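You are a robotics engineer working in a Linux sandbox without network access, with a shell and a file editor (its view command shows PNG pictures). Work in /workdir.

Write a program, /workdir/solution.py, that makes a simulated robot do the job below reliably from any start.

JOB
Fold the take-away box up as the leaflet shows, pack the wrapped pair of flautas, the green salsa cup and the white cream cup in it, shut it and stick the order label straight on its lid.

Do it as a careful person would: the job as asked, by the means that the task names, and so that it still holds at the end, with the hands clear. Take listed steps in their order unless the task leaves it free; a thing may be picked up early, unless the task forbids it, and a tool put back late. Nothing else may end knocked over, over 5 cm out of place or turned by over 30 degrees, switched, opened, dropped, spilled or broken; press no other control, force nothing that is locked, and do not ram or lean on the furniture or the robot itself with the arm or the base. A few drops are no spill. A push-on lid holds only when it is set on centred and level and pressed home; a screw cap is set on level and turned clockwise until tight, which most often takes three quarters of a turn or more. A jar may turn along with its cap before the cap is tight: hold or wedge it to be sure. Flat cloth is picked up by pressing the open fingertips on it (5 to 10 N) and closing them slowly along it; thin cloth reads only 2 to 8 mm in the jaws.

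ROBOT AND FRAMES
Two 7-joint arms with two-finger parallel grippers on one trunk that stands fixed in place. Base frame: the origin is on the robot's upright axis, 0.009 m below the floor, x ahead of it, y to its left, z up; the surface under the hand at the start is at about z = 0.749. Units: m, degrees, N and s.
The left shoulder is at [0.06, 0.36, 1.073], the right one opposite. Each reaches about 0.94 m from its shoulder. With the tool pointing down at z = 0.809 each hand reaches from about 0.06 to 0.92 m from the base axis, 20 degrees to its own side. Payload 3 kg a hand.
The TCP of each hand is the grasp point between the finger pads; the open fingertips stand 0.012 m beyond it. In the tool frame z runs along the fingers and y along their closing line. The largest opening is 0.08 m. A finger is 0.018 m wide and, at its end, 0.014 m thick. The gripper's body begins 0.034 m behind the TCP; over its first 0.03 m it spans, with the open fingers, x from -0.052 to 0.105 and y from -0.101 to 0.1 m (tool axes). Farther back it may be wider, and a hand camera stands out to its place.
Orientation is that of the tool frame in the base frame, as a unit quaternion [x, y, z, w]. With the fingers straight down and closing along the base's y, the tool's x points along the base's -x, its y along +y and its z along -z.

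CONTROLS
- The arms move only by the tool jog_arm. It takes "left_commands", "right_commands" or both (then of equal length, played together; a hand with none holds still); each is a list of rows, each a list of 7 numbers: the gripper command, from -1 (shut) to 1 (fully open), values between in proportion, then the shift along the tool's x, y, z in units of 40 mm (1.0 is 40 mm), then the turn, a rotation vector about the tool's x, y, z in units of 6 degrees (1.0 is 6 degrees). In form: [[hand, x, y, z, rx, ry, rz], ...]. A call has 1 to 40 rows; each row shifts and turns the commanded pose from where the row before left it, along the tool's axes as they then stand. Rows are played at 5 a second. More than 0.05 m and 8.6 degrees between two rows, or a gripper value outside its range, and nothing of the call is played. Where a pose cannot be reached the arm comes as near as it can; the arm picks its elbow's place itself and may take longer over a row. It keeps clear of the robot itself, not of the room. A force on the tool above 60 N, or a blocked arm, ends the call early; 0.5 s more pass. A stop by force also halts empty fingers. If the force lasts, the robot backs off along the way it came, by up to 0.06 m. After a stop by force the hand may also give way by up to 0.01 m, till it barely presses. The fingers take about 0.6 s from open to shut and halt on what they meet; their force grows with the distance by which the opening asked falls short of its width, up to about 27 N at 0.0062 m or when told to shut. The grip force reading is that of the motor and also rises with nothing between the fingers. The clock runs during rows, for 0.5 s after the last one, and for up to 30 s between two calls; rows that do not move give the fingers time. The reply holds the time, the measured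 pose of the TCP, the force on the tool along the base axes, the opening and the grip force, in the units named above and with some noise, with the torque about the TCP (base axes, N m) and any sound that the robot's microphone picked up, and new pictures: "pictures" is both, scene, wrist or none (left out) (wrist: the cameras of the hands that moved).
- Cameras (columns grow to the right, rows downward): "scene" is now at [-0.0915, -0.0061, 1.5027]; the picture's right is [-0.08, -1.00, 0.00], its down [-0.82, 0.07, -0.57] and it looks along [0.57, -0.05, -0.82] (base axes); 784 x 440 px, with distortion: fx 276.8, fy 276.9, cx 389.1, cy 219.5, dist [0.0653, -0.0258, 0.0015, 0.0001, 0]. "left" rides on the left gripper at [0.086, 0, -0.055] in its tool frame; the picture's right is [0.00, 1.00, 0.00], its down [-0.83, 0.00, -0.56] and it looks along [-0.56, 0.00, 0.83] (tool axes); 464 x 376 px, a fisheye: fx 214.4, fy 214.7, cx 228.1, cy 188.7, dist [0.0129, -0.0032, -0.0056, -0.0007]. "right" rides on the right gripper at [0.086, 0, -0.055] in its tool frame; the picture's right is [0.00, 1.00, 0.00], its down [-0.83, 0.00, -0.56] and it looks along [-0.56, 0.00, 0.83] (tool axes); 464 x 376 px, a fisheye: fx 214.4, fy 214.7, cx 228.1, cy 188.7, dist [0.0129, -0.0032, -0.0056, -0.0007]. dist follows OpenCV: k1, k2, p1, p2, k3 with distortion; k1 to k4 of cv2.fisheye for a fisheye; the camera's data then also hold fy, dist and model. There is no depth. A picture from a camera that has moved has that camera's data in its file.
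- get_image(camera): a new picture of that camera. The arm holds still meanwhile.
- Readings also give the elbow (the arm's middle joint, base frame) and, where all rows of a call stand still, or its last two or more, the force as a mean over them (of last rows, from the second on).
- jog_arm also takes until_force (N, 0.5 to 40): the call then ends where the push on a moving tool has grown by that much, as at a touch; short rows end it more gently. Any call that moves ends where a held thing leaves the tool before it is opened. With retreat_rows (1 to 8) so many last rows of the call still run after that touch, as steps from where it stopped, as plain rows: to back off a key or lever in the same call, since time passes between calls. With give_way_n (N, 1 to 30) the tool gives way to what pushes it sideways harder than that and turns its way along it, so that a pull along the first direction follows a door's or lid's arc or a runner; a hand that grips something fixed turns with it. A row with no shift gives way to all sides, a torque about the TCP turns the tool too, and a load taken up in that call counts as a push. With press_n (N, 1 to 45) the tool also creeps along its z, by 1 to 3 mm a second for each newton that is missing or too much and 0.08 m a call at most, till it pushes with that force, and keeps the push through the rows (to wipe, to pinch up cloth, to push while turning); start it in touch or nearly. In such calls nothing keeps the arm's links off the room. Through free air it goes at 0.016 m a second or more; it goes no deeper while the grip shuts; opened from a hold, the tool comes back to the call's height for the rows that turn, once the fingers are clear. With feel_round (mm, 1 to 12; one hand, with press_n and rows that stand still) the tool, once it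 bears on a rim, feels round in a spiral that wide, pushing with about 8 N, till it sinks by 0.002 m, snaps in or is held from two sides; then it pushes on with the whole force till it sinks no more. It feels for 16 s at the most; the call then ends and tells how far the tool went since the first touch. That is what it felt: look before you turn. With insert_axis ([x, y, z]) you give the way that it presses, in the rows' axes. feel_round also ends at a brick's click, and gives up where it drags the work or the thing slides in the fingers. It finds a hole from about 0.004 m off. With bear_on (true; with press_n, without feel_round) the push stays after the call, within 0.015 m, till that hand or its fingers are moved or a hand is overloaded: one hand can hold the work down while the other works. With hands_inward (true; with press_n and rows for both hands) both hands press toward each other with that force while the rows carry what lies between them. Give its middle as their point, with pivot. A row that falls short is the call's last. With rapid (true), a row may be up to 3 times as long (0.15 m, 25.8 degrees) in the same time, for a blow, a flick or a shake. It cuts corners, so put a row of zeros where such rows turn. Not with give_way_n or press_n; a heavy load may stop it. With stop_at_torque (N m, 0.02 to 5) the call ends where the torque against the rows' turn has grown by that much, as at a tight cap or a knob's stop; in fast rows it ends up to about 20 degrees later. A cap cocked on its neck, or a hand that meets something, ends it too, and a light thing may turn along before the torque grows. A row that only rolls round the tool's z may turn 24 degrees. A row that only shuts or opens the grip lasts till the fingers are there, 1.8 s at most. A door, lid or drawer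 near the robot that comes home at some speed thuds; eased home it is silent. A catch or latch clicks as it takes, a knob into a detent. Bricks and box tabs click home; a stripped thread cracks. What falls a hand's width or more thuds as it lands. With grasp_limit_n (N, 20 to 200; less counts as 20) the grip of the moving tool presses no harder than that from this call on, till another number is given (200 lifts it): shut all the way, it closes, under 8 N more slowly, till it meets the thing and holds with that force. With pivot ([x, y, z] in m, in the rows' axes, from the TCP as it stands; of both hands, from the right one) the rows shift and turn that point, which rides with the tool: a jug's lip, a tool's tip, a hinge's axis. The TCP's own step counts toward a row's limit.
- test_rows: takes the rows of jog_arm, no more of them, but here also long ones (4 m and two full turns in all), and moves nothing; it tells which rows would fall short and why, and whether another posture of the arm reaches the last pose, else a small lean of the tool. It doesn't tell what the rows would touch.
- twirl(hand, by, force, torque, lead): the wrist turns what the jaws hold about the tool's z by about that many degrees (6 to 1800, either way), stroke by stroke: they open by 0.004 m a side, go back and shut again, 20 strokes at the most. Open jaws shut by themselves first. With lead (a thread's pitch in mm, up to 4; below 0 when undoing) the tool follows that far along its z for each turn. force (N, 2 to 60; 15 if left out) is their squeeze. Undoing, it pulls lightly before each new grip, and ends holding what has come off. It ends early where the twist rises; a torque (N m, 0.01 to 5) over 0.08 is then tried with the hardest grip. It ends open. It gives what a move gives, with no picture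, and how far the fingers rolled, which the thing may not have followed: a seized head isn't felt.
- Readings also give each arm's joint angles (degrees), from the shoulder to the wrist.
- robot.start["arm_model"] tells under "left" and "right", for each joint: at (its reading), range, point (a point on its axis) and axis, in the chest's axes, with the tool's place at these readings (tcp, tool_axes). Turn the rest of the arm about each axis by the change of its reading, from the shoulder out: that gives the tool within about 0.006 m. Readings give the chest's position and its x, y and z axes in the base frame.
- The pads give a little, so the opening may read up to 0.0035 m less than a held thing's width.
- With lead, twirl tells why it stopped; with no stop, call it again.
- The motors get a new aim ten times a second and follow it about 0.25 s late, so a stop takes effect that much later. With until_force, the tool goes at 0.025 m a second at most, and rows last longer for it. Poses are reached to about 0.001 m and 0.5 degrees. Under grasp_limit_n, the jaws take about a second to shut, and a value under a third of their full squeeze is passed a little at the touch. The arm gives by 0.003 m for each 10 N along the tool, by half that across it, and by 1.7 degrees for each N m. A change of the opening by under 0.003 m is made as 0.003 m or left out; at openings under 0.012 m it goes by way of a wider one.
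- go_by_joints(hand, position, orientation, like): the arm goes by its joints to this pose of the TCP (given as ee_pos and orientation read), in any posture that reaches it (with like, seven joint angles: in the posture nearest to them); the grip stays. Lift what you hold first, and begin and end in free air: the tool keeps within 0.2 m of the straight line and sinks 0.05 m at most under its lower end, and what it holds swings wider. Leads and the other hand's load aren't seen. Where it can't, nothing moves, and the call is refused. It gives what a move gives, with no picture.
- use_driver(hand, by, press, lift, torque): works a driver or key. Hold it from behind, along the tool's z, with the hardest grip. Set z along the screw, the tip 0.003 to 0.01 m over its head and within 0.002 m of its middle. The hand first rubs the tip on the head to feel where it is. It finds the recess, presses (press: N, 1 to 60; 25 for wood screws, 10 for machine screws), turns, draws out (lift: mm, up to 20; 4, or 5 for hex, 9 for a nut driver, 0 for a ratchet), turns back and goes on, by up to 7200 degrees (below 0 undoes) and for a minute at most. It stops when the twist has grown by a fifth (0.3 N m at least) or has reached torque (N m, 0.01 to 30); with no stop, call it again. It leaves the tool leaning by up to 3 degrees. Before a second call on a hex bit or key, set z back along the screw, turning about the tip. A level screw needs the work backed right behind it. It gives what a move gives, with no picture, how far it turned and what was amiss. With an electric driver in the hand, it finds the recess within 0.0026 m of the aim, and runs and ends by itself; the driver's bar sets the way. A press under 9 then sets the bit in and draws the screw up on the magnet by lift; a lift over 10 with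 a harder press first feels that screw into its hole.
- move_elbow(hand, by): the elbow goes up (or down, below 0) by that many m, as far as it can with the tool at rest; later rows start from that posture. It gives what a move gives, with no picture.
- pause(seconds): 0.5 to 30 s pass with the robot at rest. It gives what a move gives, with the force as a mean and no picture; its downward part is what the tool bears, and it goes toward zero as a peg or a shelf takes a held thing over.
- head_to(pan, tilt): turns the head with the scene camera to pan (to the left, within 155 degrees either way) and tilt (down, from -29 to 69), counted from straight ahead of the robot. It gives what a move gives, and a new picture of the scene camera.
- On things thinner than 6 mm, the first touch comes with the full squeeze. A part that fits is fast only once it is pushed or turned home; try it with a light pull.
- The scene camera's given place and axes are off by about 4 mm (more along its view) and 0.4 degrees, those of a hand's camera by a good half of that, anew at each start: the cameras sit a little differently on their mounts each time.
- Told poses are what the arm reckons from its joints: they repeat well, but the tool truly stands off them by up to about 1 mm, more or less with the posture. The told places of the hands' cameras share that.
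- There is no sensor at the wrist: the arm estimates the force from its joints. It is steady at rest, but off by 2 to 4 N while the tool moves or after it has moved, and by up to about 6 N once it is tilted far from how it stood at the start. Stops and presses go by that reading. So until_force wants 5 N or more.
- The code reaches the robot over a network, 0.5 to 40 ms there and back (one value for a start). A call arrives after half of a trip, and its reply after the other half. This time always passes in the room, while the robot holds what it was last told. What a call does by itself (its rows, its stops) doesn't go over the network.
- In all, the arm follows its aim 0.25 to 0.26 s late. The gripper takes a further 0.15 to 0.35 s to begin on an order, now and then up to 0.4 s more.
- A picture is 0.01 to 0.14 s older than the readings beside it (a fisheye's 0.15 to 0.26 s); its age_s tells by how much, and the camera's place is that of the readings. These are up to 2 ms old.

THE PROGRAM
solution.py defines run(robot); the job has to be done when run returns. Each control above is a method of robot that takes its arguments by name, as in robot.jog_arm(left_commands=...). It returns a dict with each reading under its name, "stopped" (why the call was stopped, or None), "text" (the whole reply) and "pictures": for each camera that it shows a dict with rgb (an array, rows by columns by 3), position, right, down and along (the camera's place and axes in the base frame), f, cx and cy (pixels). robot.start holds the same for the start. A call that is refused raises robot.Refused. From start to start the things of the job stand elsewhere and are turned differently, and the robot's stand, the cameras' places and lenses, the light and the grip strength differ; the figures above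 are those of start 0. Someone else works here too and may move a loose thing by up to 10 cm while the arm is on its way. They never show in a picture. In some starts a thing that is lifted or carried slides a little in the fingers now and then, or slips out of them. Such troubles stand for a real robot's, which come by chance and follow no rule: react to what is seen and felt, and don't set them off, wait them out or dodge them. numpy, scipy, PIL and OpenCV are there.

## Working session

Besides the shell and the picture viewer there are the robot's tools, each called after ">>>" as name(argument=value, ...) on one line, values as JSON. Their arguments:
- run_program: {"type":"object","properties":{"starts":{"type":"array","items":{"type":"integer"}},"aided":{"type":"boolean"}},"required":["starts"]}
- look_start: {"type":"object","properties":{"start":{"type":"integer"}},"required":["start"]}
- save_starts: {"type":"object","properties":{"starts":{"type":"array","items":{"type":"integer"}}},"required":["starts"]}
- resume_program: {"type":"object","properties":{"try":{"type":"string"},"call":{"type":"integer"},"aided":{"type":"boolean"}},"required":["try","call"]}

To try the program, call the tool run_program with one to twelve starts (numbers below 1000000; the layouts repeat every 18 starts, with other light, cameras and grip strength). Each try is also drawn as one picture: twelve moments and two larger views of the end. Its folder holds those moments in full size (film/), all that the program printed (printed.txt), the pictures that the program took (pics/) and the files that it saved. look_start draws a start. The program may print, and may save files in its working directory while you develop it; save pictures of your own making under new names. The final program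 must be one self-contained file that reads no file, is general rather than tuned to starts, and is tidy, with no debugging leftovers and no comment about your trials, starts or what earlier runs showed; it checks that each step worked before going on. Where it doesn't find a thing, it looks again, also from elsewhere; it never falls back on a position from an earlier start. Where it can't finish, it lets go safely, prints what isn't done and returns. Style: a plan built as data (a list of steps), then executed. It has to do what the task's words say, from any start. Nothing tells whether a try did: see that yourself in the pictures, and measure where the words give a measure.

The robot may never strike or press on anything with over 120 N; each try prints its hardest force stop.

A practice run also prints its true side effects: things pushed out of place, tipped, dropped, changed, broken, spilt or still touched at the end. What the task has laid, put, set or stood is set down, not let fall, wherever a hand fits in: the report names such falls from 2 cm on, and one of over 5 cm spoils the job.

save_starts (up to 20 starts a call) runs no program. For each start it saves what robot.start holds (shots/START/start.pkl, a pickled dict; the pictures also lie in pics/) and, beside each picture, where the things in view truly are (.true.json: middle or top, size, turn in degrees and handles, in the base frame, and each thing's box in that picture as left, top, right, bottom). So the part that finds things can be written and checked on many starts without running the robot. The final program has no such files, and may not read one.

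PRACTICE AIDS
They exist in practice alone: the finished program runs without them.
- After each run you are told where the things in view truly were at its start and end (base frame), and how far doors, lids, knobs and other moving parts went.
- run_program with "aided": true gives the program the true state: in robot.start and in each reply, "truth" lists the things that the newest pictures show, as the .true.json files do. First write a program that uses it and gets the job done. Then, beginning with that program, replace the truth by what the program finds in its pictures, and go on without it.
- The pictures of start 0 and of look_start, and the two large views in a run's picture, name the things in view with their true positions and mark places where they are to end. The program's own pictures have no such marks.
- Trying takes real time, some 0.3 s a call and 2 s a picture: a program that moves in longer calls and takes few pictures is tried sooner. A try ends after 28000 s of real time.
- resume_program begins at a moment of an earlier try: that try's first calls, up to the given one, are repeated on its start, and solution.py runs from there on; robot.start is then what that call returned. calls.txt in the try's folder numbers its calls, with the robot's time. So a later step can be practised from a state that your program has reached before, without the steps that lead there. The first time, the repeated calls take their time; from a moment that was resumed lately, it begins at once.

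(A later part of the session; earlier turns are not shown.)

```bash
cd /workdir && ls -la src dev && wc -l src/*.py
```

```text
dev:
total 136
drwxr-xr-x 2 agent agent 4096 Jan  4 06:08 .
drwxr-xr-x 9 agent agent 4096 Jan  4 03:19 ..
-rw-r--r-- 1 agent agent  964 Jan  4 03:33 att.py
-rw-r--r-- 1 agent agent  824 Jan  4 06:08 build.py
-rw-r--r-- 1 agent agent 1043 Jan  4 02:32 cam.py
-rw-r--r-- 1 agent agent 1366 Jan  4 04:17 clr.py
-rw-r--r-- 1 agent agent 2321 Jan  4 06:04 cols.py
-rw-r--r-- 1 agent agent 3686 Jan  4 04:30 devtail.py
-rwxr-xr-x 1 agent agent  191 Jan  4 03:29 dry.sh
-rwxr-xr-x 1 agent agent  158 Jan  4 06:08 dry2.sh
-rw-r--r-- 1 agent agent 9830 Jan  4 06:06 fake.py
-rw-r--r-- 1 agent agent 1564 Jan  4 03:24 fitnull.py
-rw-r--r-- 1 agent agent 1281 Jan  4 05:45 gik.py
-rw-r--r-- 1 agent agent  408 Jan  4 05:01 jl.py
-rw-r--r-- 1 agent agent 1508 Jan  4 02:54 kin.py
-rwxr-xr-x 1 agent agent  288 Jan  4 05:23 last.sh
-rwxr-xr-x 1 agent agent   77 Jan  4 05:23 late.sh
-rw-r--r-- 1 agent agent 1088 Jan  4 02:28 lib0.py
-rw-r--r-- 1 agent agent 2725 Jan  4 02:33 lib1.py
-rw-r--r-- 1 agent agent 4692 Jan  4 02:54 lib2.py
-rwxr-xr-x 1 agent agent  164 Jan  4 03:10 mk.sh
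-rw-r--r-- 1 agent agent  726 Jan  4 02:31 mont.py
-rw-r--r-- 1 agent agent  774 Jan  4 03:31 over.py
-rw-r--r-- 1 agent agent 2131 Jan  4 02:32 r1.py
-rw-r--r-- 1 agent agent  592 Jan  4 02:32 r2.py
-rw-r--r-- 1 agent agent  743 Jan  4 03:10 r3.py
-rw-r--r-- 1 agent agent  916 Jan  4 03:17 r4.py
-rw-r--r-- 1 agent agent 8454 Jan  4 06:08 tail2.py
-rw-r--r-- 1 agent agent 1847 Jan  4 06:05 vt.py

src:
total 84
drwxr-xr-x 2 agent agent  4096 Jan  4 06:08 .
drwxr-xr-x 9 agent agent  4096 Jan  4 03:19 ..
-rw-r--r-- 1 agent agent   357 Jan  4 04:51 a_head.py
-rw-r--r-- 1 agent agent  9076 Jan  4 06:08 b_motion.py
-rw-r--r-- 1 agent agent  2482 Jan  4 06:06 c_box.py
-rw-r--r-- 1 agent agent 11637 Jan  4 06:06 d_sight.py
-rw-r--r-- 1 agent agent  5747 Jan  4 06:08 e_find.py
-rw-r--r-- 1 agent agent  4131 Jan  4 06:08 f_aims.py
-rw-r--r-- 1 agent agent 21753 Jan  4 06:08 g_job.py
-rw-r--r-- 1 agent agent  1492 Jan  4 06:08 h_plan.py
   12 src/a_head.py
  213 src/b_motion.py
   52 src/c_box.py
  221 src/d_sight.py
  112 src/e_find.py
   98 src/f_aims.py
  420 src/g_job.py
   36 src/h_plan.py
 1164 total
```

```bash
cd /workdir && cat src/a_head.py src/b_motion.py src/c_box.py
```

```text
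"""Folds the take-away box, packs it, shuts it and labels it.

Lengths are in mm and angles in degrees. The box frame has its origin on the table
under the middle of the box's floor, u (x) toward the lid, v (y) to the left, z up.
"""
import re

import cv2
import numpy as np
from scipy import ndimage, optimize
from scipy.spatial.transform import Rotation


# ---------------------------------------------------------------- poses and motion

LEFT, RIGHT = 1, -1
NAME = {LEFT: 'left', RIGHT: 'right'}
TIP = 12.0
DOWN = np.diag([-1.0, 1.0, -1.0])
MIRROR = np.diag([1.0, -1.0, 1.0])


class Trouble(Exception):
    """A step did not go as planned."""


def sin(angle):
    return np.sin(np.radians(angle))


def cos(angle):
    return np.cos(np.radians(angle))


def wrap(angle, period=360.0):
    return (angle + period / 2) % period - period / 2


def rx(a):
    return np.array([[1, 0, 0], [0, cos(a), -sin(a)], [0, sin(a), cos(a)]])


def ry(a):
    return np.array([[cos(a), 0, sin(a)], [0, 1, 0], [-sin(a), 0, cos(a)]])


def rz(a):
    return np.array([[cos(a), -sin(a), 0], [sin(a), cos(a), 0], [0, 0, 1]])


def turn_between(a, b):
    """The rotation vector, in a's axes, that turns a into b."""
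    return Rotation.from_matrix(a.T @ b).as_rotvec(degrees=True)


class Aim:
    """A place for a point of the hand, with the hand's attitude and opening.

    The attitude is the turn from the upright hand that has its camera toward -x.
    The point is given in tool axes from the middle between the fingertips.
    """

    def __init__(self, place, attitude, opening=0.0, point=(0, 0, 0)):
        self.place = np.array(place, float)
        self.attitude = attitude
        self.opening = opening
        self.point = np.array(point, float)

    @property
    def axes(self):
        return self.attitude @ DOWN

    def at(self, point):
        return self.place + self.axes @ (np.array(point, float) - self.point)

    def but(self, shift=(0, 0, 0), back=0.0, opening=None):
        """The same aim, shifted, drawn back along the fingers or opened otherwise."""
        return Aim(self.place + shift - back * self.axes[:, 2], self.attitude,
                   self.opening if opening is None else opening, self.point)

    def turned(self, turn, about):
        return Aim(turn @ (self.place - about) + about, turn @ self.attitude, self.opening, self.point)

    def on(self, side):
        """This aim, written for the right side, on the given side."""
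        if side == RIGHT:
            return self
        return Aim(MIRROR @ self.place, MIRROR @ self.attitude @ MIRROR, self.opening, MIRROR @ self.point)


class Frame:
    """An upright frame on the table."""

    def __init__(self, x, y, z, yaw):
        self.origin = np.array([x, y, z], float)
        self.yaw = float(yaw)

    def to_base(self, points):
        return np.asarray(points, float) @ rz(self.yaw).T + self.origin

    def from_base(self, points):
        return (np.asarray(points, float) - self.origin) @ rz(self.yaw)

    def gap(self, other):
        """How far a point 60 mm from the origin may move on the way to the other frame."""
        return np.linalg.norm(self.origin - other.origin) + 60 * abs(sin(self.yaw - other.yaw))

    def aim(self, aim):
        return Aim(self.to_base(aim.place), rz(self.yaw) @ aim.attitude, aim.opening, aim.point)


BASE = Frame(0, 0, 0, 0)


def lean_and_yaw(attitude, side):
    """Splits an attitude into a lean and a yaw within the wrist's range on that side."""
    up = attitude[:, 2]
    axis = np.array([-up[1], up[0], 0.0])
    lean = axis * np.arctan2(np.hypot(*up[:2]), up[2]) / max(np.hypot(*up[:2]), 1e-9)
    rest = Rotation.from_rotvec(-lean).as_matrix() @ attitude
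    return lean, wrap(np.degrees(np.arctan2(rest[1, 0], rest[0, 0])) + 45 * side) - 45 * side


def row(start, end):
    """The jog row that leads from one aim to the next."""
    shift = (end.at((0, 0, -TIP)) - start.at((0, 0, -TIP))) @ start.axes
    return [end.opening / 40 - 1, *(shift / 40), *(turn_between(start.axes, end.axes) / 6)]


def between(side, start, end, count, ease=False):
    """So many evenly spaced aims from start to end. With ease the opening changes evenly too."""
    (lean0, yaw0), (lean1, yaw1) = lean_and_yaw(start.attitude, side), lean_and_yaw(end.attitude, side)
    origin, opening = start.at(end.point), start.opening if ease else end.opening
    return [Aim(origin + share * (end.place - origin),
                Rotation.from_rotvec(lean0 + share * (lean1 - lean0)).as_matrix() @ rz(yaw0 + share * (yaw1 - yaw0)),
                opening + share * (end.opening - opening), end.point) for share in np.arange(1, count + 1) / count]


def row_count(side, start, end, speed, ease):
    way = max(np.linalg.norm(end.place - start.at(end.point)), ease * abs(end.opening - start.opening))
    count = max(1, int(np.ceil(way / (speed / 5))))
    while True:
        aims = [start] + between(side, start, end, count)
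        rows = np.array([row(a, b) for a, b in zip(aims, aims[1:])])
        if np.linalg.norm(rows[:, 1:4], axis=1).max() < 1.15 and np.linalg.norm(rows[:, 4:], axis=1).max() < 1.35:
            return count
        count += 1


class Arms:
    """Plays lists of aims as rows, and keeps the commanded poses and the last readings."""

    def __init__(self, robot):
        self.robot = robot
        self.reading = robot.start
        self.clicks = 0
        self.aim = {side: self.measured(side, min(self.width(side), 80.0)) for side in NAME}

    def measured(self, side, opening=None):
        axes = Rotation.from_quat(self.reading[NAME[side] + '_orientation']).as_matrix()
        place = 1000 * np.array(self.reading[NAME[side] + '_ee_pos']) + TIP * axes[:, 2]
        return Aim(place, axes @ DOWN, self.aim[side].opening if opening is None else opening)

    def width(self, side):
        return 1000 * self.reading[NAME[side] + '_gripper_width']

    def force(self, side):
        return np.array(self.reading.get(NAME[side] + '_mean force', self.reading[NAME[side] + '_force']))

    def take(self, reply):
        """Keeps a reply's readings and tells why its call was stopped, if it was."""
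        self.reading = reply
        self.clicks += sum(line.count('click') for line in reply['text'].splitlines() if line.startswith('heard'))
        return reply['stopped']

    def rest(self, seconds):
        self.take(self.robot.pause(seconds=seconds))

    def steps(self, paths, speed, ease=False):
        """One aim a row for each hand, so that the hands pass their aims in step."""
        paths = {side: [self.aim[side]] + path for side, path in paths.items()}
        steps = {side: [] for side in paths}
        for i in range(max(map(len, paths.values())) - 1):
            legs = {side: (path[min(i, len(path) - 1)], path[min(i + 1, len(path) - 1)]) for side, path in paths.items()}
            count = max(row_count(side, *leg, speed, ease) for side, leg in legs.items())
            for side, leg in legs.items():
                steps[side] += between(side, *leg, count, ease)
        if ease:  # the fingers lag behind the arm, so they get their orders a row early
            steps = {side: [a.but(opening=b.opening) for a, b in zip(aims, aims[1:] + aims[-1:])]
                     for side, aims in steps.items()}
        return steps

    def move(self, paths, frame=BASE, speed=240.0, wait=0, ease=False, **options):
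        """Leads the hands through their lists of aims. Tells whether a touch ended it."""
        steps = self.steps({side: [frame.aim(aim) for aim in path] for side, path in paths.items()}, speed, ease)
        steps = {side: aims + aims[-1:] * wait for side, aims in steps.items()}
        while any(steps.values()):
            commands = {NAME[side] + '_commands': [row(a, b) for a, b in zip([self.aim[side]] + aims, aims[:40])]
                        for side, aims in steps.items()}
            stop = self.take(self.robot.jog_arm(**commands, **options))
            if not stop:
                self.aim.update({side: aims[:40][-1] for side, aims in steps.items()})
                steps = {side: aims[40:] for side, aims in steps.items()}
                continue
            asked, self.aim = self.aim, {side: self.measured(side, min(self.width(side), 80.0)) for side in NAME}
            for side in NAME:
                self.aim[side].opening = steps.get(side, [asked[side]])[-1].opening
            if 'until_force' in options and 'as much as was asked' in stop:
                return True
            if 'left the tool' not in stop:
                raise Trouble(stop)
            # Card that slides between open fingers is reported as lost; the grips are checked by their width.
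            done = int(re.search(r'row (\d+)', stop).group(1)) if 'row ' in stop else 40
            rest = {side: steps[side][done:] or steps[side][-1:] if side in steps else [asked[side]] for side in NAME}
            steps = self.steps(rest, max(speed, 60.0))
        return False

    def settle_arm(self, side, aim, like):
        """Takes the hand to an aim by the arm's joints, into a posture like the given one."""
        stop = self.take(self.robot.go_by_joints(
            hand=NAME[side], position=(aim.at((0, 0, -TIP)) / 1000).tolist(),
            orientation=Rotation.from_matrix(aim.axes).as_quat().tolist(), like=like))
        self.aim[side] = self.measured(side)
        if stop:
            raise Trouble(stop)

# ---------------------------------------------------------------- the box's cut

CARD = 2.6
HALF_DEPTH, HALF_WIDTH, WALL = 61.5, 98.3, 63.0


def cut_pattern():
    """The panels of the flat blank: name -> (parent, point on the crease, crease axis, outline)."""
    def both_sides(half):
        return half + [(u, -v) for u, v in reversed(half)]

    def both_ends(half):
        return half + [(-u, v) for u, v in reversed(half)]

    panels = {
        'floor': (None, None, None, both_sides([(-61.5, 98.3), (61.5, 98.3)])),
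        'front': ('floor', (-61.5, 0), (0, 1), both_sides([(-114.5, 3), (-118, 8), (-124.5, 10), (-124.5, 95), (-61.5, 95)])),
        'back': ('floor', (61.5, 0), (0, -1), both_sides([(61.5, 95), (124.5, 95)])),
        'lid': ('back', (124.5, 0), (0, -1), both_sides([(124.5, 87), (244, 87)])),
        'tuck': ('lid', (244, 0), (0, -1), both_sides([(244, 81), (284, 81), (294, 76), (300, 65)])),
    }
    ear = [(63.5, 95), (63.5, 150), (105, 150), (119, 127), (121, 95)]
    wing = [(127.5, 87), (131, 100), (137, 110), (147, 120), (160, 130), (177, 140), (218, 140), (237, 87)]
    for side, name in NAME.items():
        for panel, parent, crease, outline in (
                ('front ear', 'front', 95, [(-u, v) for u, v in ear]),
                ('back ear', 'back', 95, ear),
                ('wing', 'lid', 87, wing),
                ('outer', 'floor', 98.3, both_ends([(61.5, 98.3), (61.5, 161.3)])),
                ('top', name + ' outer', 161.3, both_ends([(58, 161.3), (58, 168)])),
                ('inner', name + ' top', 168, both_ends([(58, 168), (55.5, 227.5)]))):
            panels[f'{name} {panel}'] = (parent, (0, side * crease), (side, 0), [(u, side * v) for u, v in outline])
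    return panels


PANELS = cut_pattern()


def folded(angles, skin=0.0):
    """The panels' outlines in the box frame, so far off the card's middle, with the creases bent by these angles."""
    placed, outlines = {}, []
    for name, (parent, crease, axis, outline) in PANELS.items():
        turn, shift = np.eye(3), np.array([0, 0, CARD / 2])
        if parent:
            bend = ry(axis[1] * angles.get(name, 0)) if axis[1] else rx(axis[0] * angles.get(name, 0))
            turn, shift = placed[parent]
            turn, shift = turn @ bend, shift + turn @ (np.eye(3) - bend) @ (*crease, 0)
        placed[name] = turn, shift
        outlines.append(np.array(outline, float) @ turn[:, :2].T + shift + skin * turn[:, 2])
    return outlines
```

```bash
cd /workdir && cat src/d_sight.py src/e_find.py src/f_aims.py
```

```text
# ---------------------------------------------------------------- pictures

def ramp(value, low, high):
    return np.clip((value - low) / (high - low), 0, 1)


def rectangle(x0, x1, y0, y1, z=0.0):
    return np.array([(x0, y0, z), (x1, y0, z), (x1, y1, z), (x0, y1, z)], float)


def disc(radius, z=0.0):
    angles = np.arange(0, 360, 10)
    return np.stack([radius * cos(angles), radius * sin(angles), np.full(len(angles), z)], 1)


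def hand_blocks(opening):
    """Point clouds, in tool axes from the fingertips, whose hulls enclose a hand."""
    def block(xs, ys, ups):
        return np.array([(x, y, -up) for x in xs for y in ys for up in ups], float)

    half = opening / 2
    parts = [block((-20, 19), (y, y + 26), (47, 110)) for y in range(-104, 104, 26)]
    for s in (-1, 1):
        parts.append(np.vstack([block((-11, 11), (s * (half - 2), s * (half + 15)), (-2,)),
                                block((-12, 12), (s * (half - 2), s * (half + 28)), (35, 50))]))
    return parts, [block((-55, 45), (-45, 45), (50, 280)), block((30, 112), (-18, 18), (55, 110))]


class View:
    """A picture with its camera. The mount holds the camera's shift and turn from its told place."""

    def __init__(self, camera, picture, mount, hands):
        self.camera, self.lens, self.mount = camera, picture, mount
        self.rgb = cv2.GaussianBlur(np.asarray(picture['rgb'], np.float32), (0, 0), 0.7)
        self.position = 1000 * np.asarray(picture['position'], float)
        self.axes = np.array([picture['right'], picture['down'], picture['along']], float)
        self.paints = {}
        rows, columns = np.indices(self.rgb.shape[:2])
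        inside = np.hypot(columns - picture['cx'], rows - picture['cy']) < picture['f'] * 1.06
        self.clear = np.float32(inside | (picture['model'] != 'fisheye'))
        for name, hand in hands.items():
            near, far = hand_blocks(hand.opening)
            for part in near if name == camera else near + far:
                points = hand.place + part @ hand.axes.T
                if np.all((points - self.position) @ self.axes[2] > -20):
                    cv2.fillConvexPoly(self.clear, cv2.convexHull(np.int32(self.project(points))), 0.0)

    def project(self, points, mount=None):
        mount = self.mount if mount is None else mount
        ray = (np.asarray(points, float) - self.position) @ self.axes.T - mount[:3]
        x, y, z = np.moveaxis(ray - np.cross(np.radians(mount[3:]), ray), -1, 0)
        k = self.lens['dist']
        if self.lens['model'] == 'fisheye':
            r = np.hypot(x, y) + 1e-9
            angle = np.arctan2(r, z)
            scale = angle * np.polyval([*k[::-1], 1], np.minimum(angle, 1.3) ** 2) / r
            x, y = x * scale, y * scale
        else:
            z = np.maximum(z, np.hypot(x, y) / 20 + 1e-6)
            x, y = x / z, y / z
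            r2 = np.minimum(x * x + y * y, 3.0)
            scale = np.polyval([k[4], k[1], k[0], 1], r2) + 2 * k[2] * y + 2 * k[3] * x
            x, y = x * scale + k[3] * r2, y * scale + k[2] * r2
        return np.stack([self.lens['f'] * x + self.lens['cx'], self.lens['fy'] * y + self.lens['cy']], -1)

    def paint(self, name):
        """How much each pixel is of the named colour, from 0 to 1."""
        if name not in self.paints:
            self.paints[name] = np.float32(PAINTS[name](*np.moveaxis(self.rgb + 4, -1, 0)))
        return self.paints[name]

    def plan(self, image, grid):
        """The image as seen at a grid of points, and where it is known."""
        pixels = self.project(grid)
        return sample(image, pixels), sample(self.clear, pixels)


def sample(image, pixels):
    return cv2.remap(image, np.float32(pixels[..., 0]), np.float32(pixels[..., 1]), cv2.INTER_LINEAR)


def greyness(r, g, b):
    return np.minimum(np.minimum(r, g), b) / np.maximum(np.maximum(r, g), b)


def roughness(image):
    return cv2.blur(np.abs(image - cv2.GaussianBlur(image, (0, 0), 4)), (9, 9))


PAINTS = {
    'green': lambda r, g, b: ramp(1 - np.maximum(r, b) / g, 0.05, 0.15),
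    'lime': lambda r, g, b: ramp(g / r, 0.9, 1.0) * ramp(1 - b / g, 0.12, 0.28) * ramp(r / b, 1.0, 1.15),
    'pink': lambda r, g, b: ramp(r / g, 1.2, 1.35) * ramp((r - g) / np.maximum(r - b, 1), 0.68, 0.8),
    'orange': lambda r, g, b: ramp(1 - b / r, 0.38, 0.6) * ramp(g / b, 1.15, 1.35) * ramp(r / g, 1.1, 1.25),
    'white': lambda r, g, b: ramp(greyness(r, g, b), 0.72, 0.86) * ramp(g, 60, 200),
    'pale': lambda r, g, b: ramp(g / np.maximum(r, b), 0.8, 0.95) * ramp(r, 60, 130),
    'checked': lambda r, g, b: ramp(roughness(g / r), 0.04, 0.1) * ramp(cv2.blur(r / np.maximum(g, b), (9, 9)), 1.05, 1.15),
    'grey': lambda r, g, b: ramp(greyness(r + 25, g + 25, b + 25), 0.68, 0.9),
    'light': lambda r, g, b: np.minimum(np.minimum(r, g), b) / 255,
}


def level_grid(middle, reach, cell):
    """Points of a level plane around the middle; rows run along x, columns along y."""
    xs, ys = (cell * np.arange(-(n // cell), n // cell + 1) for n in np.broadcast_to(reach, 2))
    return np.stack([*np.meshgrid(xs, ys, indexing='ij'), np.zeros((len(xs), len(ys)))], -1) + middle


def scan(views, pattern, middle, reach, yaws=(0,), cell=2.0):
    """Slides and turns a pattern over a level plane. Gives the best frame and its score.

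    The pattern lists (paint, polygons, margin, weight): the polygons are to show the paint,
    and a margin around them is not.
    """
    size = cell * np.ceil(max(np.linalg.norm(np.vstack(polygons), axis=1).max() + margin
                              for _, polygons, margin, _ in pattern) / cell)
    places, grid = level_grid(middle, reach, cell), level_grid(middle, np.add(reach, size), cell)
    eye = np.mean([view.position for view in views], 0) - middle
    maps = {}
    for paint in {part[0] for part in pattern}:
        seen, known = np.swapaxes([view.plan(view.paint(paint), grid) for view in views], 0, 1)
        maps[paint] = ((seen * known).sum(0) + 0.003) / (known.sum(0) + 0.01)
    best = (None, -np.inf)
    for yaw in yaws:
        scores = 0
        for paint, polygons, margin, weight in pattern:
            outside = np.ones((2 * round(size / cell) + 1,) * 2, np.uint8)
            for polygon in polygons:
                rays = polygon @ rz(yaw).T - eye
                flat = eye - rays * eye[2] / np.minimum(rays[:, 2:], -eye[2] / 4)
                cv2.fillPoly(outside, [np.int32(np.round((flat[:, 1::-1] + size) / cell * 16))], 0, shift=4)
            distance = cell * cv2.distanceTransform(outside, cv2.DIST_L2, 5)
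            inner, ring = distance == 0, (distance > 0) & (distance <= margin)
            template = np.float32(inner / inner.sum() - ring / max(ring.sum(), 1))
            scores = scores + weight * cv2.matchTemplate(maps[paint], template, cv2.TM_CCORR)
        if scores.max() > best[1]:
            best = Frame(*places[np.unravel_index(scores.argmax(), scores.shape)], yaw), float(scores.max())
    return best


def trace(view, polygons, paint, reach):
    """Follows the outline of some polygons in a picture and finds the edge that is near it.

    Gives for each find its blend of the polygons' corners, the edge's pixel and the normal,
    and how many places were tried.
    """
    corners = np.vstack(polygons)
    ends = np.cumsum([len(polygon) for polygon in polygons])
    following = np.concatenate([np.roll(ring, -1) for ring in np.split(np.arange(len(corners)), ends[:-1])])
    counts = np.ceil(np.linalg.norm(corners[following] - corners, axis=1) / 7 + 1e-6).astype(int)
    first = np.repeat(np.arange(len(corners)), counts)
    starts = np.concatenate([np.arange(n) / n for n in counts])[:, None]
    own, rise = np.eye(len(corners))[first], np.eye(len(corners))[following[first]] - np.eye(len(corners))[first]
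    blend = own + (starts + 0.5 / counts[first, None]) * rise
    begins, pixels = view.project((own + starts * rise) @ corners), view.project(blend @ corners)
    normals = (pixels - begins)[:, ::-1] * (1, -1)
    normals /= np.linalg.norm(normals, axis=1, keepdims=True) + 1e-9

    cover = np.zeros([3 * n for n in view.clear.shape], np.uint8)
    for ring in np.split(begins, np.cumsum(counts)[ends[:-1] - 1]):
        cv2.fillPoly(cover, [np.int32(np.round(ring * 24))], 255, shift=3)
    near = sample(cover, 3 * (pixels[:, None] + np.array([-5, -3, -0.7, 0.7, 3, 5])[:, None] * normals[:, None])) > 127
    outward, inward = near[:, :2].all(1) & ~near[:, 3:].any(1), near[:, 4:].all(1) & ~near[:, :3].any(1)
    normals[inward] *= -1
    offsets = np.arange(-reach - 3, reach + 3.1, 0.5)
    lines = pixels[:, None] + offsets[:, None] * normals[:, None]
    known = ndimage.minimum_filter1d(sample(view.clear, lines), 13) > 0.99
    tried = (outward | inward) & known[:, len(offsets) // 2]

    colours = sample(view.rgb, lines)
    if paint:
        shares = sample(view.paint(paint), lines)
        steps = (shares[:, :-12] + shares[:, 4:-8] - shares[:, 8:-4] - shares[:, 12:]) / 2
    else:
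        steps = np.sqrt(np.linalg.norm(np.log((colours[:, 3:-9] + 20) / (colours[:, 9:-3] + 20)), axis=2)) * 1.5
    steps = steps * known[:, 6:-6]
    pick = np.argmax(steps * (1 - 0.3 * np.abs(offsets[6:-6]) / reach), 1)
    each = np.arange(len(pick))
    window = colours[each[:, None], pick[:, None] + np.arange(13)]
    contrast = window[:, 0] - window[:, -1]
    mix = np.einsum('ijk,ik->ij', window - window[:, -1:], contrast) / (np.sum(contrast ** 2, 1, keepdims=True) + 1e-6)
    edges = pixels + (offsets[pick] + 0.5 * (np.clip(mix, 0, 1).sum(1) - 0.5))[:, None] * normals
    found = tried & (steps[each, pick] > 0.4)
    return blend[found], edges[found], normals[found], int(tried.sum())


class Fit:
    """Fits a shape's outline to the edges in some pictures.

    The shape makes polygons from the values; the slack tells how far each value may be off.
    It finds the values, their spread and the share of the outline that lies on an edge.
    The mounts of the cameras named in adjust are fitted too.
    """

    def __init__(self, views, shape, guess, slack, paint=None, reaches=(14, 8, 4, 3), adjust=()):
        count = len(guess)
        prior = np.concatenate([guess, np.zeros(6 * len(adjust))])
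        slack = np.concatenate([slack, np.tile([2, 2, 3, 0.2, 0.2, 0.2], len(adjust))])
        change = np.zeros(len(prior))

        def misses(change):
            values = prior + slack * change
            corners = np.vstack(shape(values[:count]))
            mounts = dict(zip(adjust, values[count:].reshape(-1, 6)))
            return np.concatenate([np.sum((view.project(blend @ corners, mounts.get(view.camera)) - edges) * normals, 1)
                                   for view, (blend, edges, normals, _) in zip(views, finds)])

        for reach in reaches:
            finds = [trace(view, shape((prior + slack * change)[:count]), paint, reach) for view in views]
            for _ in range(4):
                miss = misses(change)
                slopes = np.stack([(misses(change + 1e-3 * unit) - miss) / 1e-3 for unit in np.eye(len(change))], 1)
                weighted = slopes.T / (1 + (miss / (0.3 * reach)) ** 2) / max(4, reach)
                firmness = weighted @ slopes + np.eye(len(change))
                change = change - np.linalg.solve(firmness, weighted @ miss + change)
        values = prior + slack * change
        self.values, self.mounts = values[:count], dict(zip(adjust, values[count:].reshape(-1, 6)))
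        self.spread = (slack * np.sqrt(np.diag(np.linalg.inv(firmness))))[:count]
        self.share = np.sum(np.abs(misses(change)) < 2) / max(sum(find[3] for find in finds), 20)


# ---------------------------------------------------------------- finding the things

BOARD, FOOD_HEIGHT, FEEDER_HEIGHT = 8.0, 25.0, 75.0
FLAUTAS, SALSA, CREAM = 'flautas', 'salsa cup', 'cream cup'
LABEL = rectangle(-57, 57, -38, 38)
FEEDER = rectangle(-34, 85, -60, 60)
FLAUTA_ENDS = [rectangle(-64, -32, -24, 24), rectangle(32, 64, -24, 24)]
PATTERNS = {
    'label': [('grey', [LABEL, FEEDER, FEEDER - (0, 0, FEEDER_HEIGHT)], 30, 0.5), ('light', [LABEL], 14, 1.0)],
    'board': [('pink', [rectangle(-86, 86, -101, 101)], 20, 1.0)],
    FLAUTAS: [('orange', FLAUTA_ENDS, 9, 0.6), ('checked', [rectangle(-25, 25, -25, 25, 8)], 14, 0.5)],
    SALSA: [('lime', [disc(27)], 9, 0.7), ('lime', [disc(17)], 0, -0.4), ('white', [disc(18)], 8, 0.3),
            ('pale', [disc(27)], 9, 0.3)],
    CREAM: [('white', [disc(27)], 9, 1.0), ('lime', [disc(27)], 0, -1.5)],
}


def box_faces(frame, angles):
    return [frame.to_base(face) for skin in (-CARD / 2, CARD / 2) for face in folded(angles, skin)]


def find_table_edge(view, height):
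    """A frame on the table's near edge, with x into the table."""
    grid = level_grid((310, -50, height), (180, 330), 3.0)
    bright = np.log(view.plan(view.rgb[..., 0], grid)[0] + 30)
    steps, across = bright[4:] - bright[:-4], grid[0, :, 1] - grid[0, :, 1].mean()
    best = (None, 0.15)
    for yaw in np.arange(-15, 15.1, 0.5):
        rows = np.arange(len(steps))[:, None] - across * np.tan(np.radians(yaw)) / 3
        scores = np.percentile(sample(steps, np.stack([np.indices(rows.shape)[1], rows], -1)), 35, axis=1)
        if scores.max() > best[1]:
            best = Frame(*grid[scores.argmax() + 2].mean(0), yaw), scores.max()
    return best[0]


class Eyes:
    """Takes pictures and keeps what they told about the things."""

    def __init__(self, robot, arms):
        self.robot, self.arms = robot, arms
        self.mounts = {camera: np.zeros(6) for camera in ('scene', 'left', 'right')}
        self.box, self.creases = None, {}
        self.label, self.food, self.cup_width = None, {}, 55.0

    def views_in(self, reply):
        hands = {name: self.arms.measured(side, self.arms.width(side)) for side, name in NAME.items()}
        return [View(camera, picture, self.mounts[camera], hands) for camera, picture in reply['pictures'].items()]

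    def look(self, *cameras):
        self.arms.rest(0.5)
        return [view for camera in cameras for view in self.views_in(self.robot.get_image(camera=camera))]

    def find_blank(self, views):
        frame, score = scan(views, [('green', folded({}), 25, 1)], (500, 0, 745), (300, 450), range(-180, 180, 5), 5.0)
        if score < 0.6:
            raise Trouble('the flat box is not to be seen')
        self.box = frame
        self.gauge([view for view in views if view.camera != 'scene'], 15)

    def gauge(self, views, height_slack):
        """Fits the flat blank and the mounts of the hand cameras to views from several sides."""
        fit = Fit(views, lambda values: box_faces(Frame(*values), {}), [*self.box.origin, self.box.yaw],
                  [20, 20, height_slack, 6], 'green', adjust=('left', 'right'))
        if fit.share < 0.8:
            raise Trouble('the views of the flat box do not agree')
        self.box = Frame(*fit.values)
        for camera, mount in fit.mounts.items():
            self.mounts[camera][:] = mount

    def find_box(self, views, *loose):
        """Measures the box's place and the angles of the named creases. Tells how far the place was off."""
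        def shape(values):
            return box_faces(Frame(*values[:2], old.origin[2], values[2]), {**self.creases, **dict(zip(loose, values[3:]))})

        def fit_from(frame):
            return Fit(views, shape, [*frame.origin[:2], frame.yaw, *[self.creases.get(name, 0) for name in loose]],
                       [10, 10, 4] + [12] * len(loose), 'green')

        old = self.box
        fit = fit_from(old)
        if fit.share < 0.8:
            faces = folded(self.creases)
            lift = (0, 0, np.vstack(faces)[:, 2].mean())
            frame, _ = scan(views[:1], [('green', [face - lift for face in faces], 25, 1)], old.origin + lift, 130,
                            old.yaw + np.arange(-45, 46, 5), 4.0)
            fit = max(fit, fit_from(frame), key=lambda f: f.share)
        if fit.share < 0.5:
            raise Trouble('the box does not look as it should')
        self.box = Frame(*fit.values[:2], old.origin[2], fit.values[2])
        self.creases.update(zip(loose, fit.values[3:]))
        return self.box.gap(old)

    def find_food(self, views, name, middle, reach):
        """The frame of a piece of food, with the origin under its middle, at the given middle's height."""
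        lift = (0, 0, 0.6 * FOOD_HEIGHT if name == FLAUTAS else FOOD_HEIGHT)
        frame, score = scan(views, PATTERNS[name], np.add(middle, lift), reach, range(-90, 90, 6) if name == FLAUTAS else (0,))
        if score < 0.33:
            return None
        frame, _ = scan(views, PATTERNS[name], frame.origin, 8, frame.yaw + np.arange(-6, 7) if name == FLAUTAS else (0,), 1.0)
        return Frame(*(frame.origin - lift), frame.yaw)

    def find_label(self, views, middle, reach):
        """The frame of the label on its feeder, with x toward its far end."""
        frame, score = scan(views, PATTERNS['label'], middle, reach, range(-72, 73, 4), 4.0)
        return frame if score > 0.35 else None

    def fit_label(self, views, frame):
        fit = Fit(views, lambda values: [Frame(*values[:2], frame.origin[2], values[2]).to_base(LABEL)],
                  [*frame.origin[:2], frame.yaw], [8, 8, 5], reaches=(10, 5, 3))
        return Frame(*fit.values[:2], frame.origin[2], fit.values[2]) if fit.share > 0.4 else None


# ---------------------------------------------------------------- places for the hands
# They lie in the box frame and are written for the right hand; the left one takes them mirrored.

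ASIDE = Aim((-40, -215, 170), rx(25), 80)
CAGE = Aim((133.5, -130.5, 0), rz(90))  # in the gap between the back ear and the wing
ON_BACK_WALL = Aim((95, -38, CARD), ry(38), 80, (-9, 0, 0))
LID_TOP = 65.5


def under_front_edge(rise, lean, inward=0, radius=184.5):
    """The near finger at the edge of the flat front wall, as it rises about the back crease."""
    return Aim((HALF_DEPTH - radius * cos(rise), -75, 1.3 + radius * sin(rise)),
               ry(-lean) @ rx(-inward) @ rz(90), 80, (0, 40, -10))


def round_front_wall(tilt, slope, opening=0, v=-75, out=-10):
    """The jaws round the front wall, with the floor tilted about the back crease and the wall at that slope."""
    return Aim((HALF_DEPTH - 123 * cos(tilt) - 40 * cos(slope), v, 1.3 + 123 * sin(tilt) + 40 * sin(slope)),
               ry(slope - 90) @ rx(out) @ rz(90), opening, (0, 0, -6))


def round_side_wall(opening, u=-40, z=32, pitch=-6):
    return Aim((u, -95, z), ry(pitch), opening)


def at_ear(u, v, z, lean, opening=0, turn=0, across=0):
    """The lower edge of the fingertips, reaching in from the side."""
    return Aim((u, v, z), rz(turn) @ rx(lean) @ rz(-90), opening, (9, across, 0))


def at_side_wall(u, v, z, lean, opening=46, turn=0, roll=0):
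    """The near finger's tip on the outside of the side wall."""
    return Aim((u, v, z), rz(turn) @ ry(-roll) @ rx(lean) @ rz(-90), opening, (9, -opening / 2, 0))


def astride_side(v, z, lean, opening=46, u=-9):
    """The outer finger's pad, with the jaws across the side wall."""
    return Aim((u, v, z), rx(lean), opening, (0, -opening / 2, 0))


def round_side_flap(rise, bend, opening=8, depth=35):
    """The jaws loosely round the inner wall, with the outer wall risen and the flap bent by these angles."""
    slope = rise + bend
    return astride_side(-HALF_WIDTH - WALL * cos(rise) - depth * cos(slope) - 1.3 * sin(slope),
                        1.3 + WALL * sin(rise) + depth * sin(slope) - 1.3 * cos(slope), 96 - slope, opening, -5)


def at_wing(u, v, z=106):
    return Aim((u, v, z), rx(68) @ rz(90))


def lid_point(lid, short=0.0, tuck=0.0, along=0.0, off=1.3):
    """A point so far off the card: on the lid, short of its front crease, or along the tuck flap."""
    def way(angle):
        return np.array([-sin(angle), 0, cos(angle)])

    return (62, 0, 64.3) + (119.5 - short) * way(lid) + along * way(lid + tuck) + off * way(lid + tuck - 90)


def round_tuck(lid, tuck, opening=0):
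    return Aim(lid_point(lid, 0, tuck, 38, 0), ry(-lid - tuck) @ rx(12) @ rz(90), opening)


def behind_lid(lid):
    return Aim(lid_point(lid) + (0, -20, -14), ry(5), 60, (9, 0, 0))


def on_lid(lid, short, lean, opening):
    """The far finger on the outside of the lid."""
    return Aim(lid_point(lid, short) + (0, -10, 0), ry(lean) @ rz(90), opening, (0, -opening / 2, 0))


def on_tuck(lid, tuck, along, opening, heel=0.0):
    """The near finger on the outside of the tuck flap."""
    return Aim(lid_point(lid, 0, tuck, along) + (0, -10, 0), ry(10) @ rz(90), opening, (0, opening / 2 + heel, 0))


def astride_lid_crease(lid, tuck, short, along=45):
    """One finger on the lid and one on the tuck flap, so that they set both angles."""
    span = lid_point(lid, 0, tuck, along) - lid_point(lid, short)
    return on_lid(lid, short, np.degrees(np.arctan2(span[2], -span[0])), np.linalg.norm(span))


def upright(u, v, z, opening, yaw=0):
    return Aim((u, v, z), rz(yaw), opening)


def round_label(place, dip=0, roll=0, opening=0):
    """The jaws above and below the label's near right corner, coming from the right."""
    return Aim(place, ry(roll) @ rx(90 - dip), opening)


BESIDE_LID = Aim((70, -150, 215), rx(20) @ rz(90), 80)
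# For the side being folded: the other hand's grip, and the edge and angle by which it tilts the box.
HOLDS = {RIGHT: (round_front_wall(0, 90, v=-80, out=27).but((0, 0, 1)), 230, 12),
         LEFT: (round_side_wall(0, -20, 26, 8), 99.6, 15)}
```

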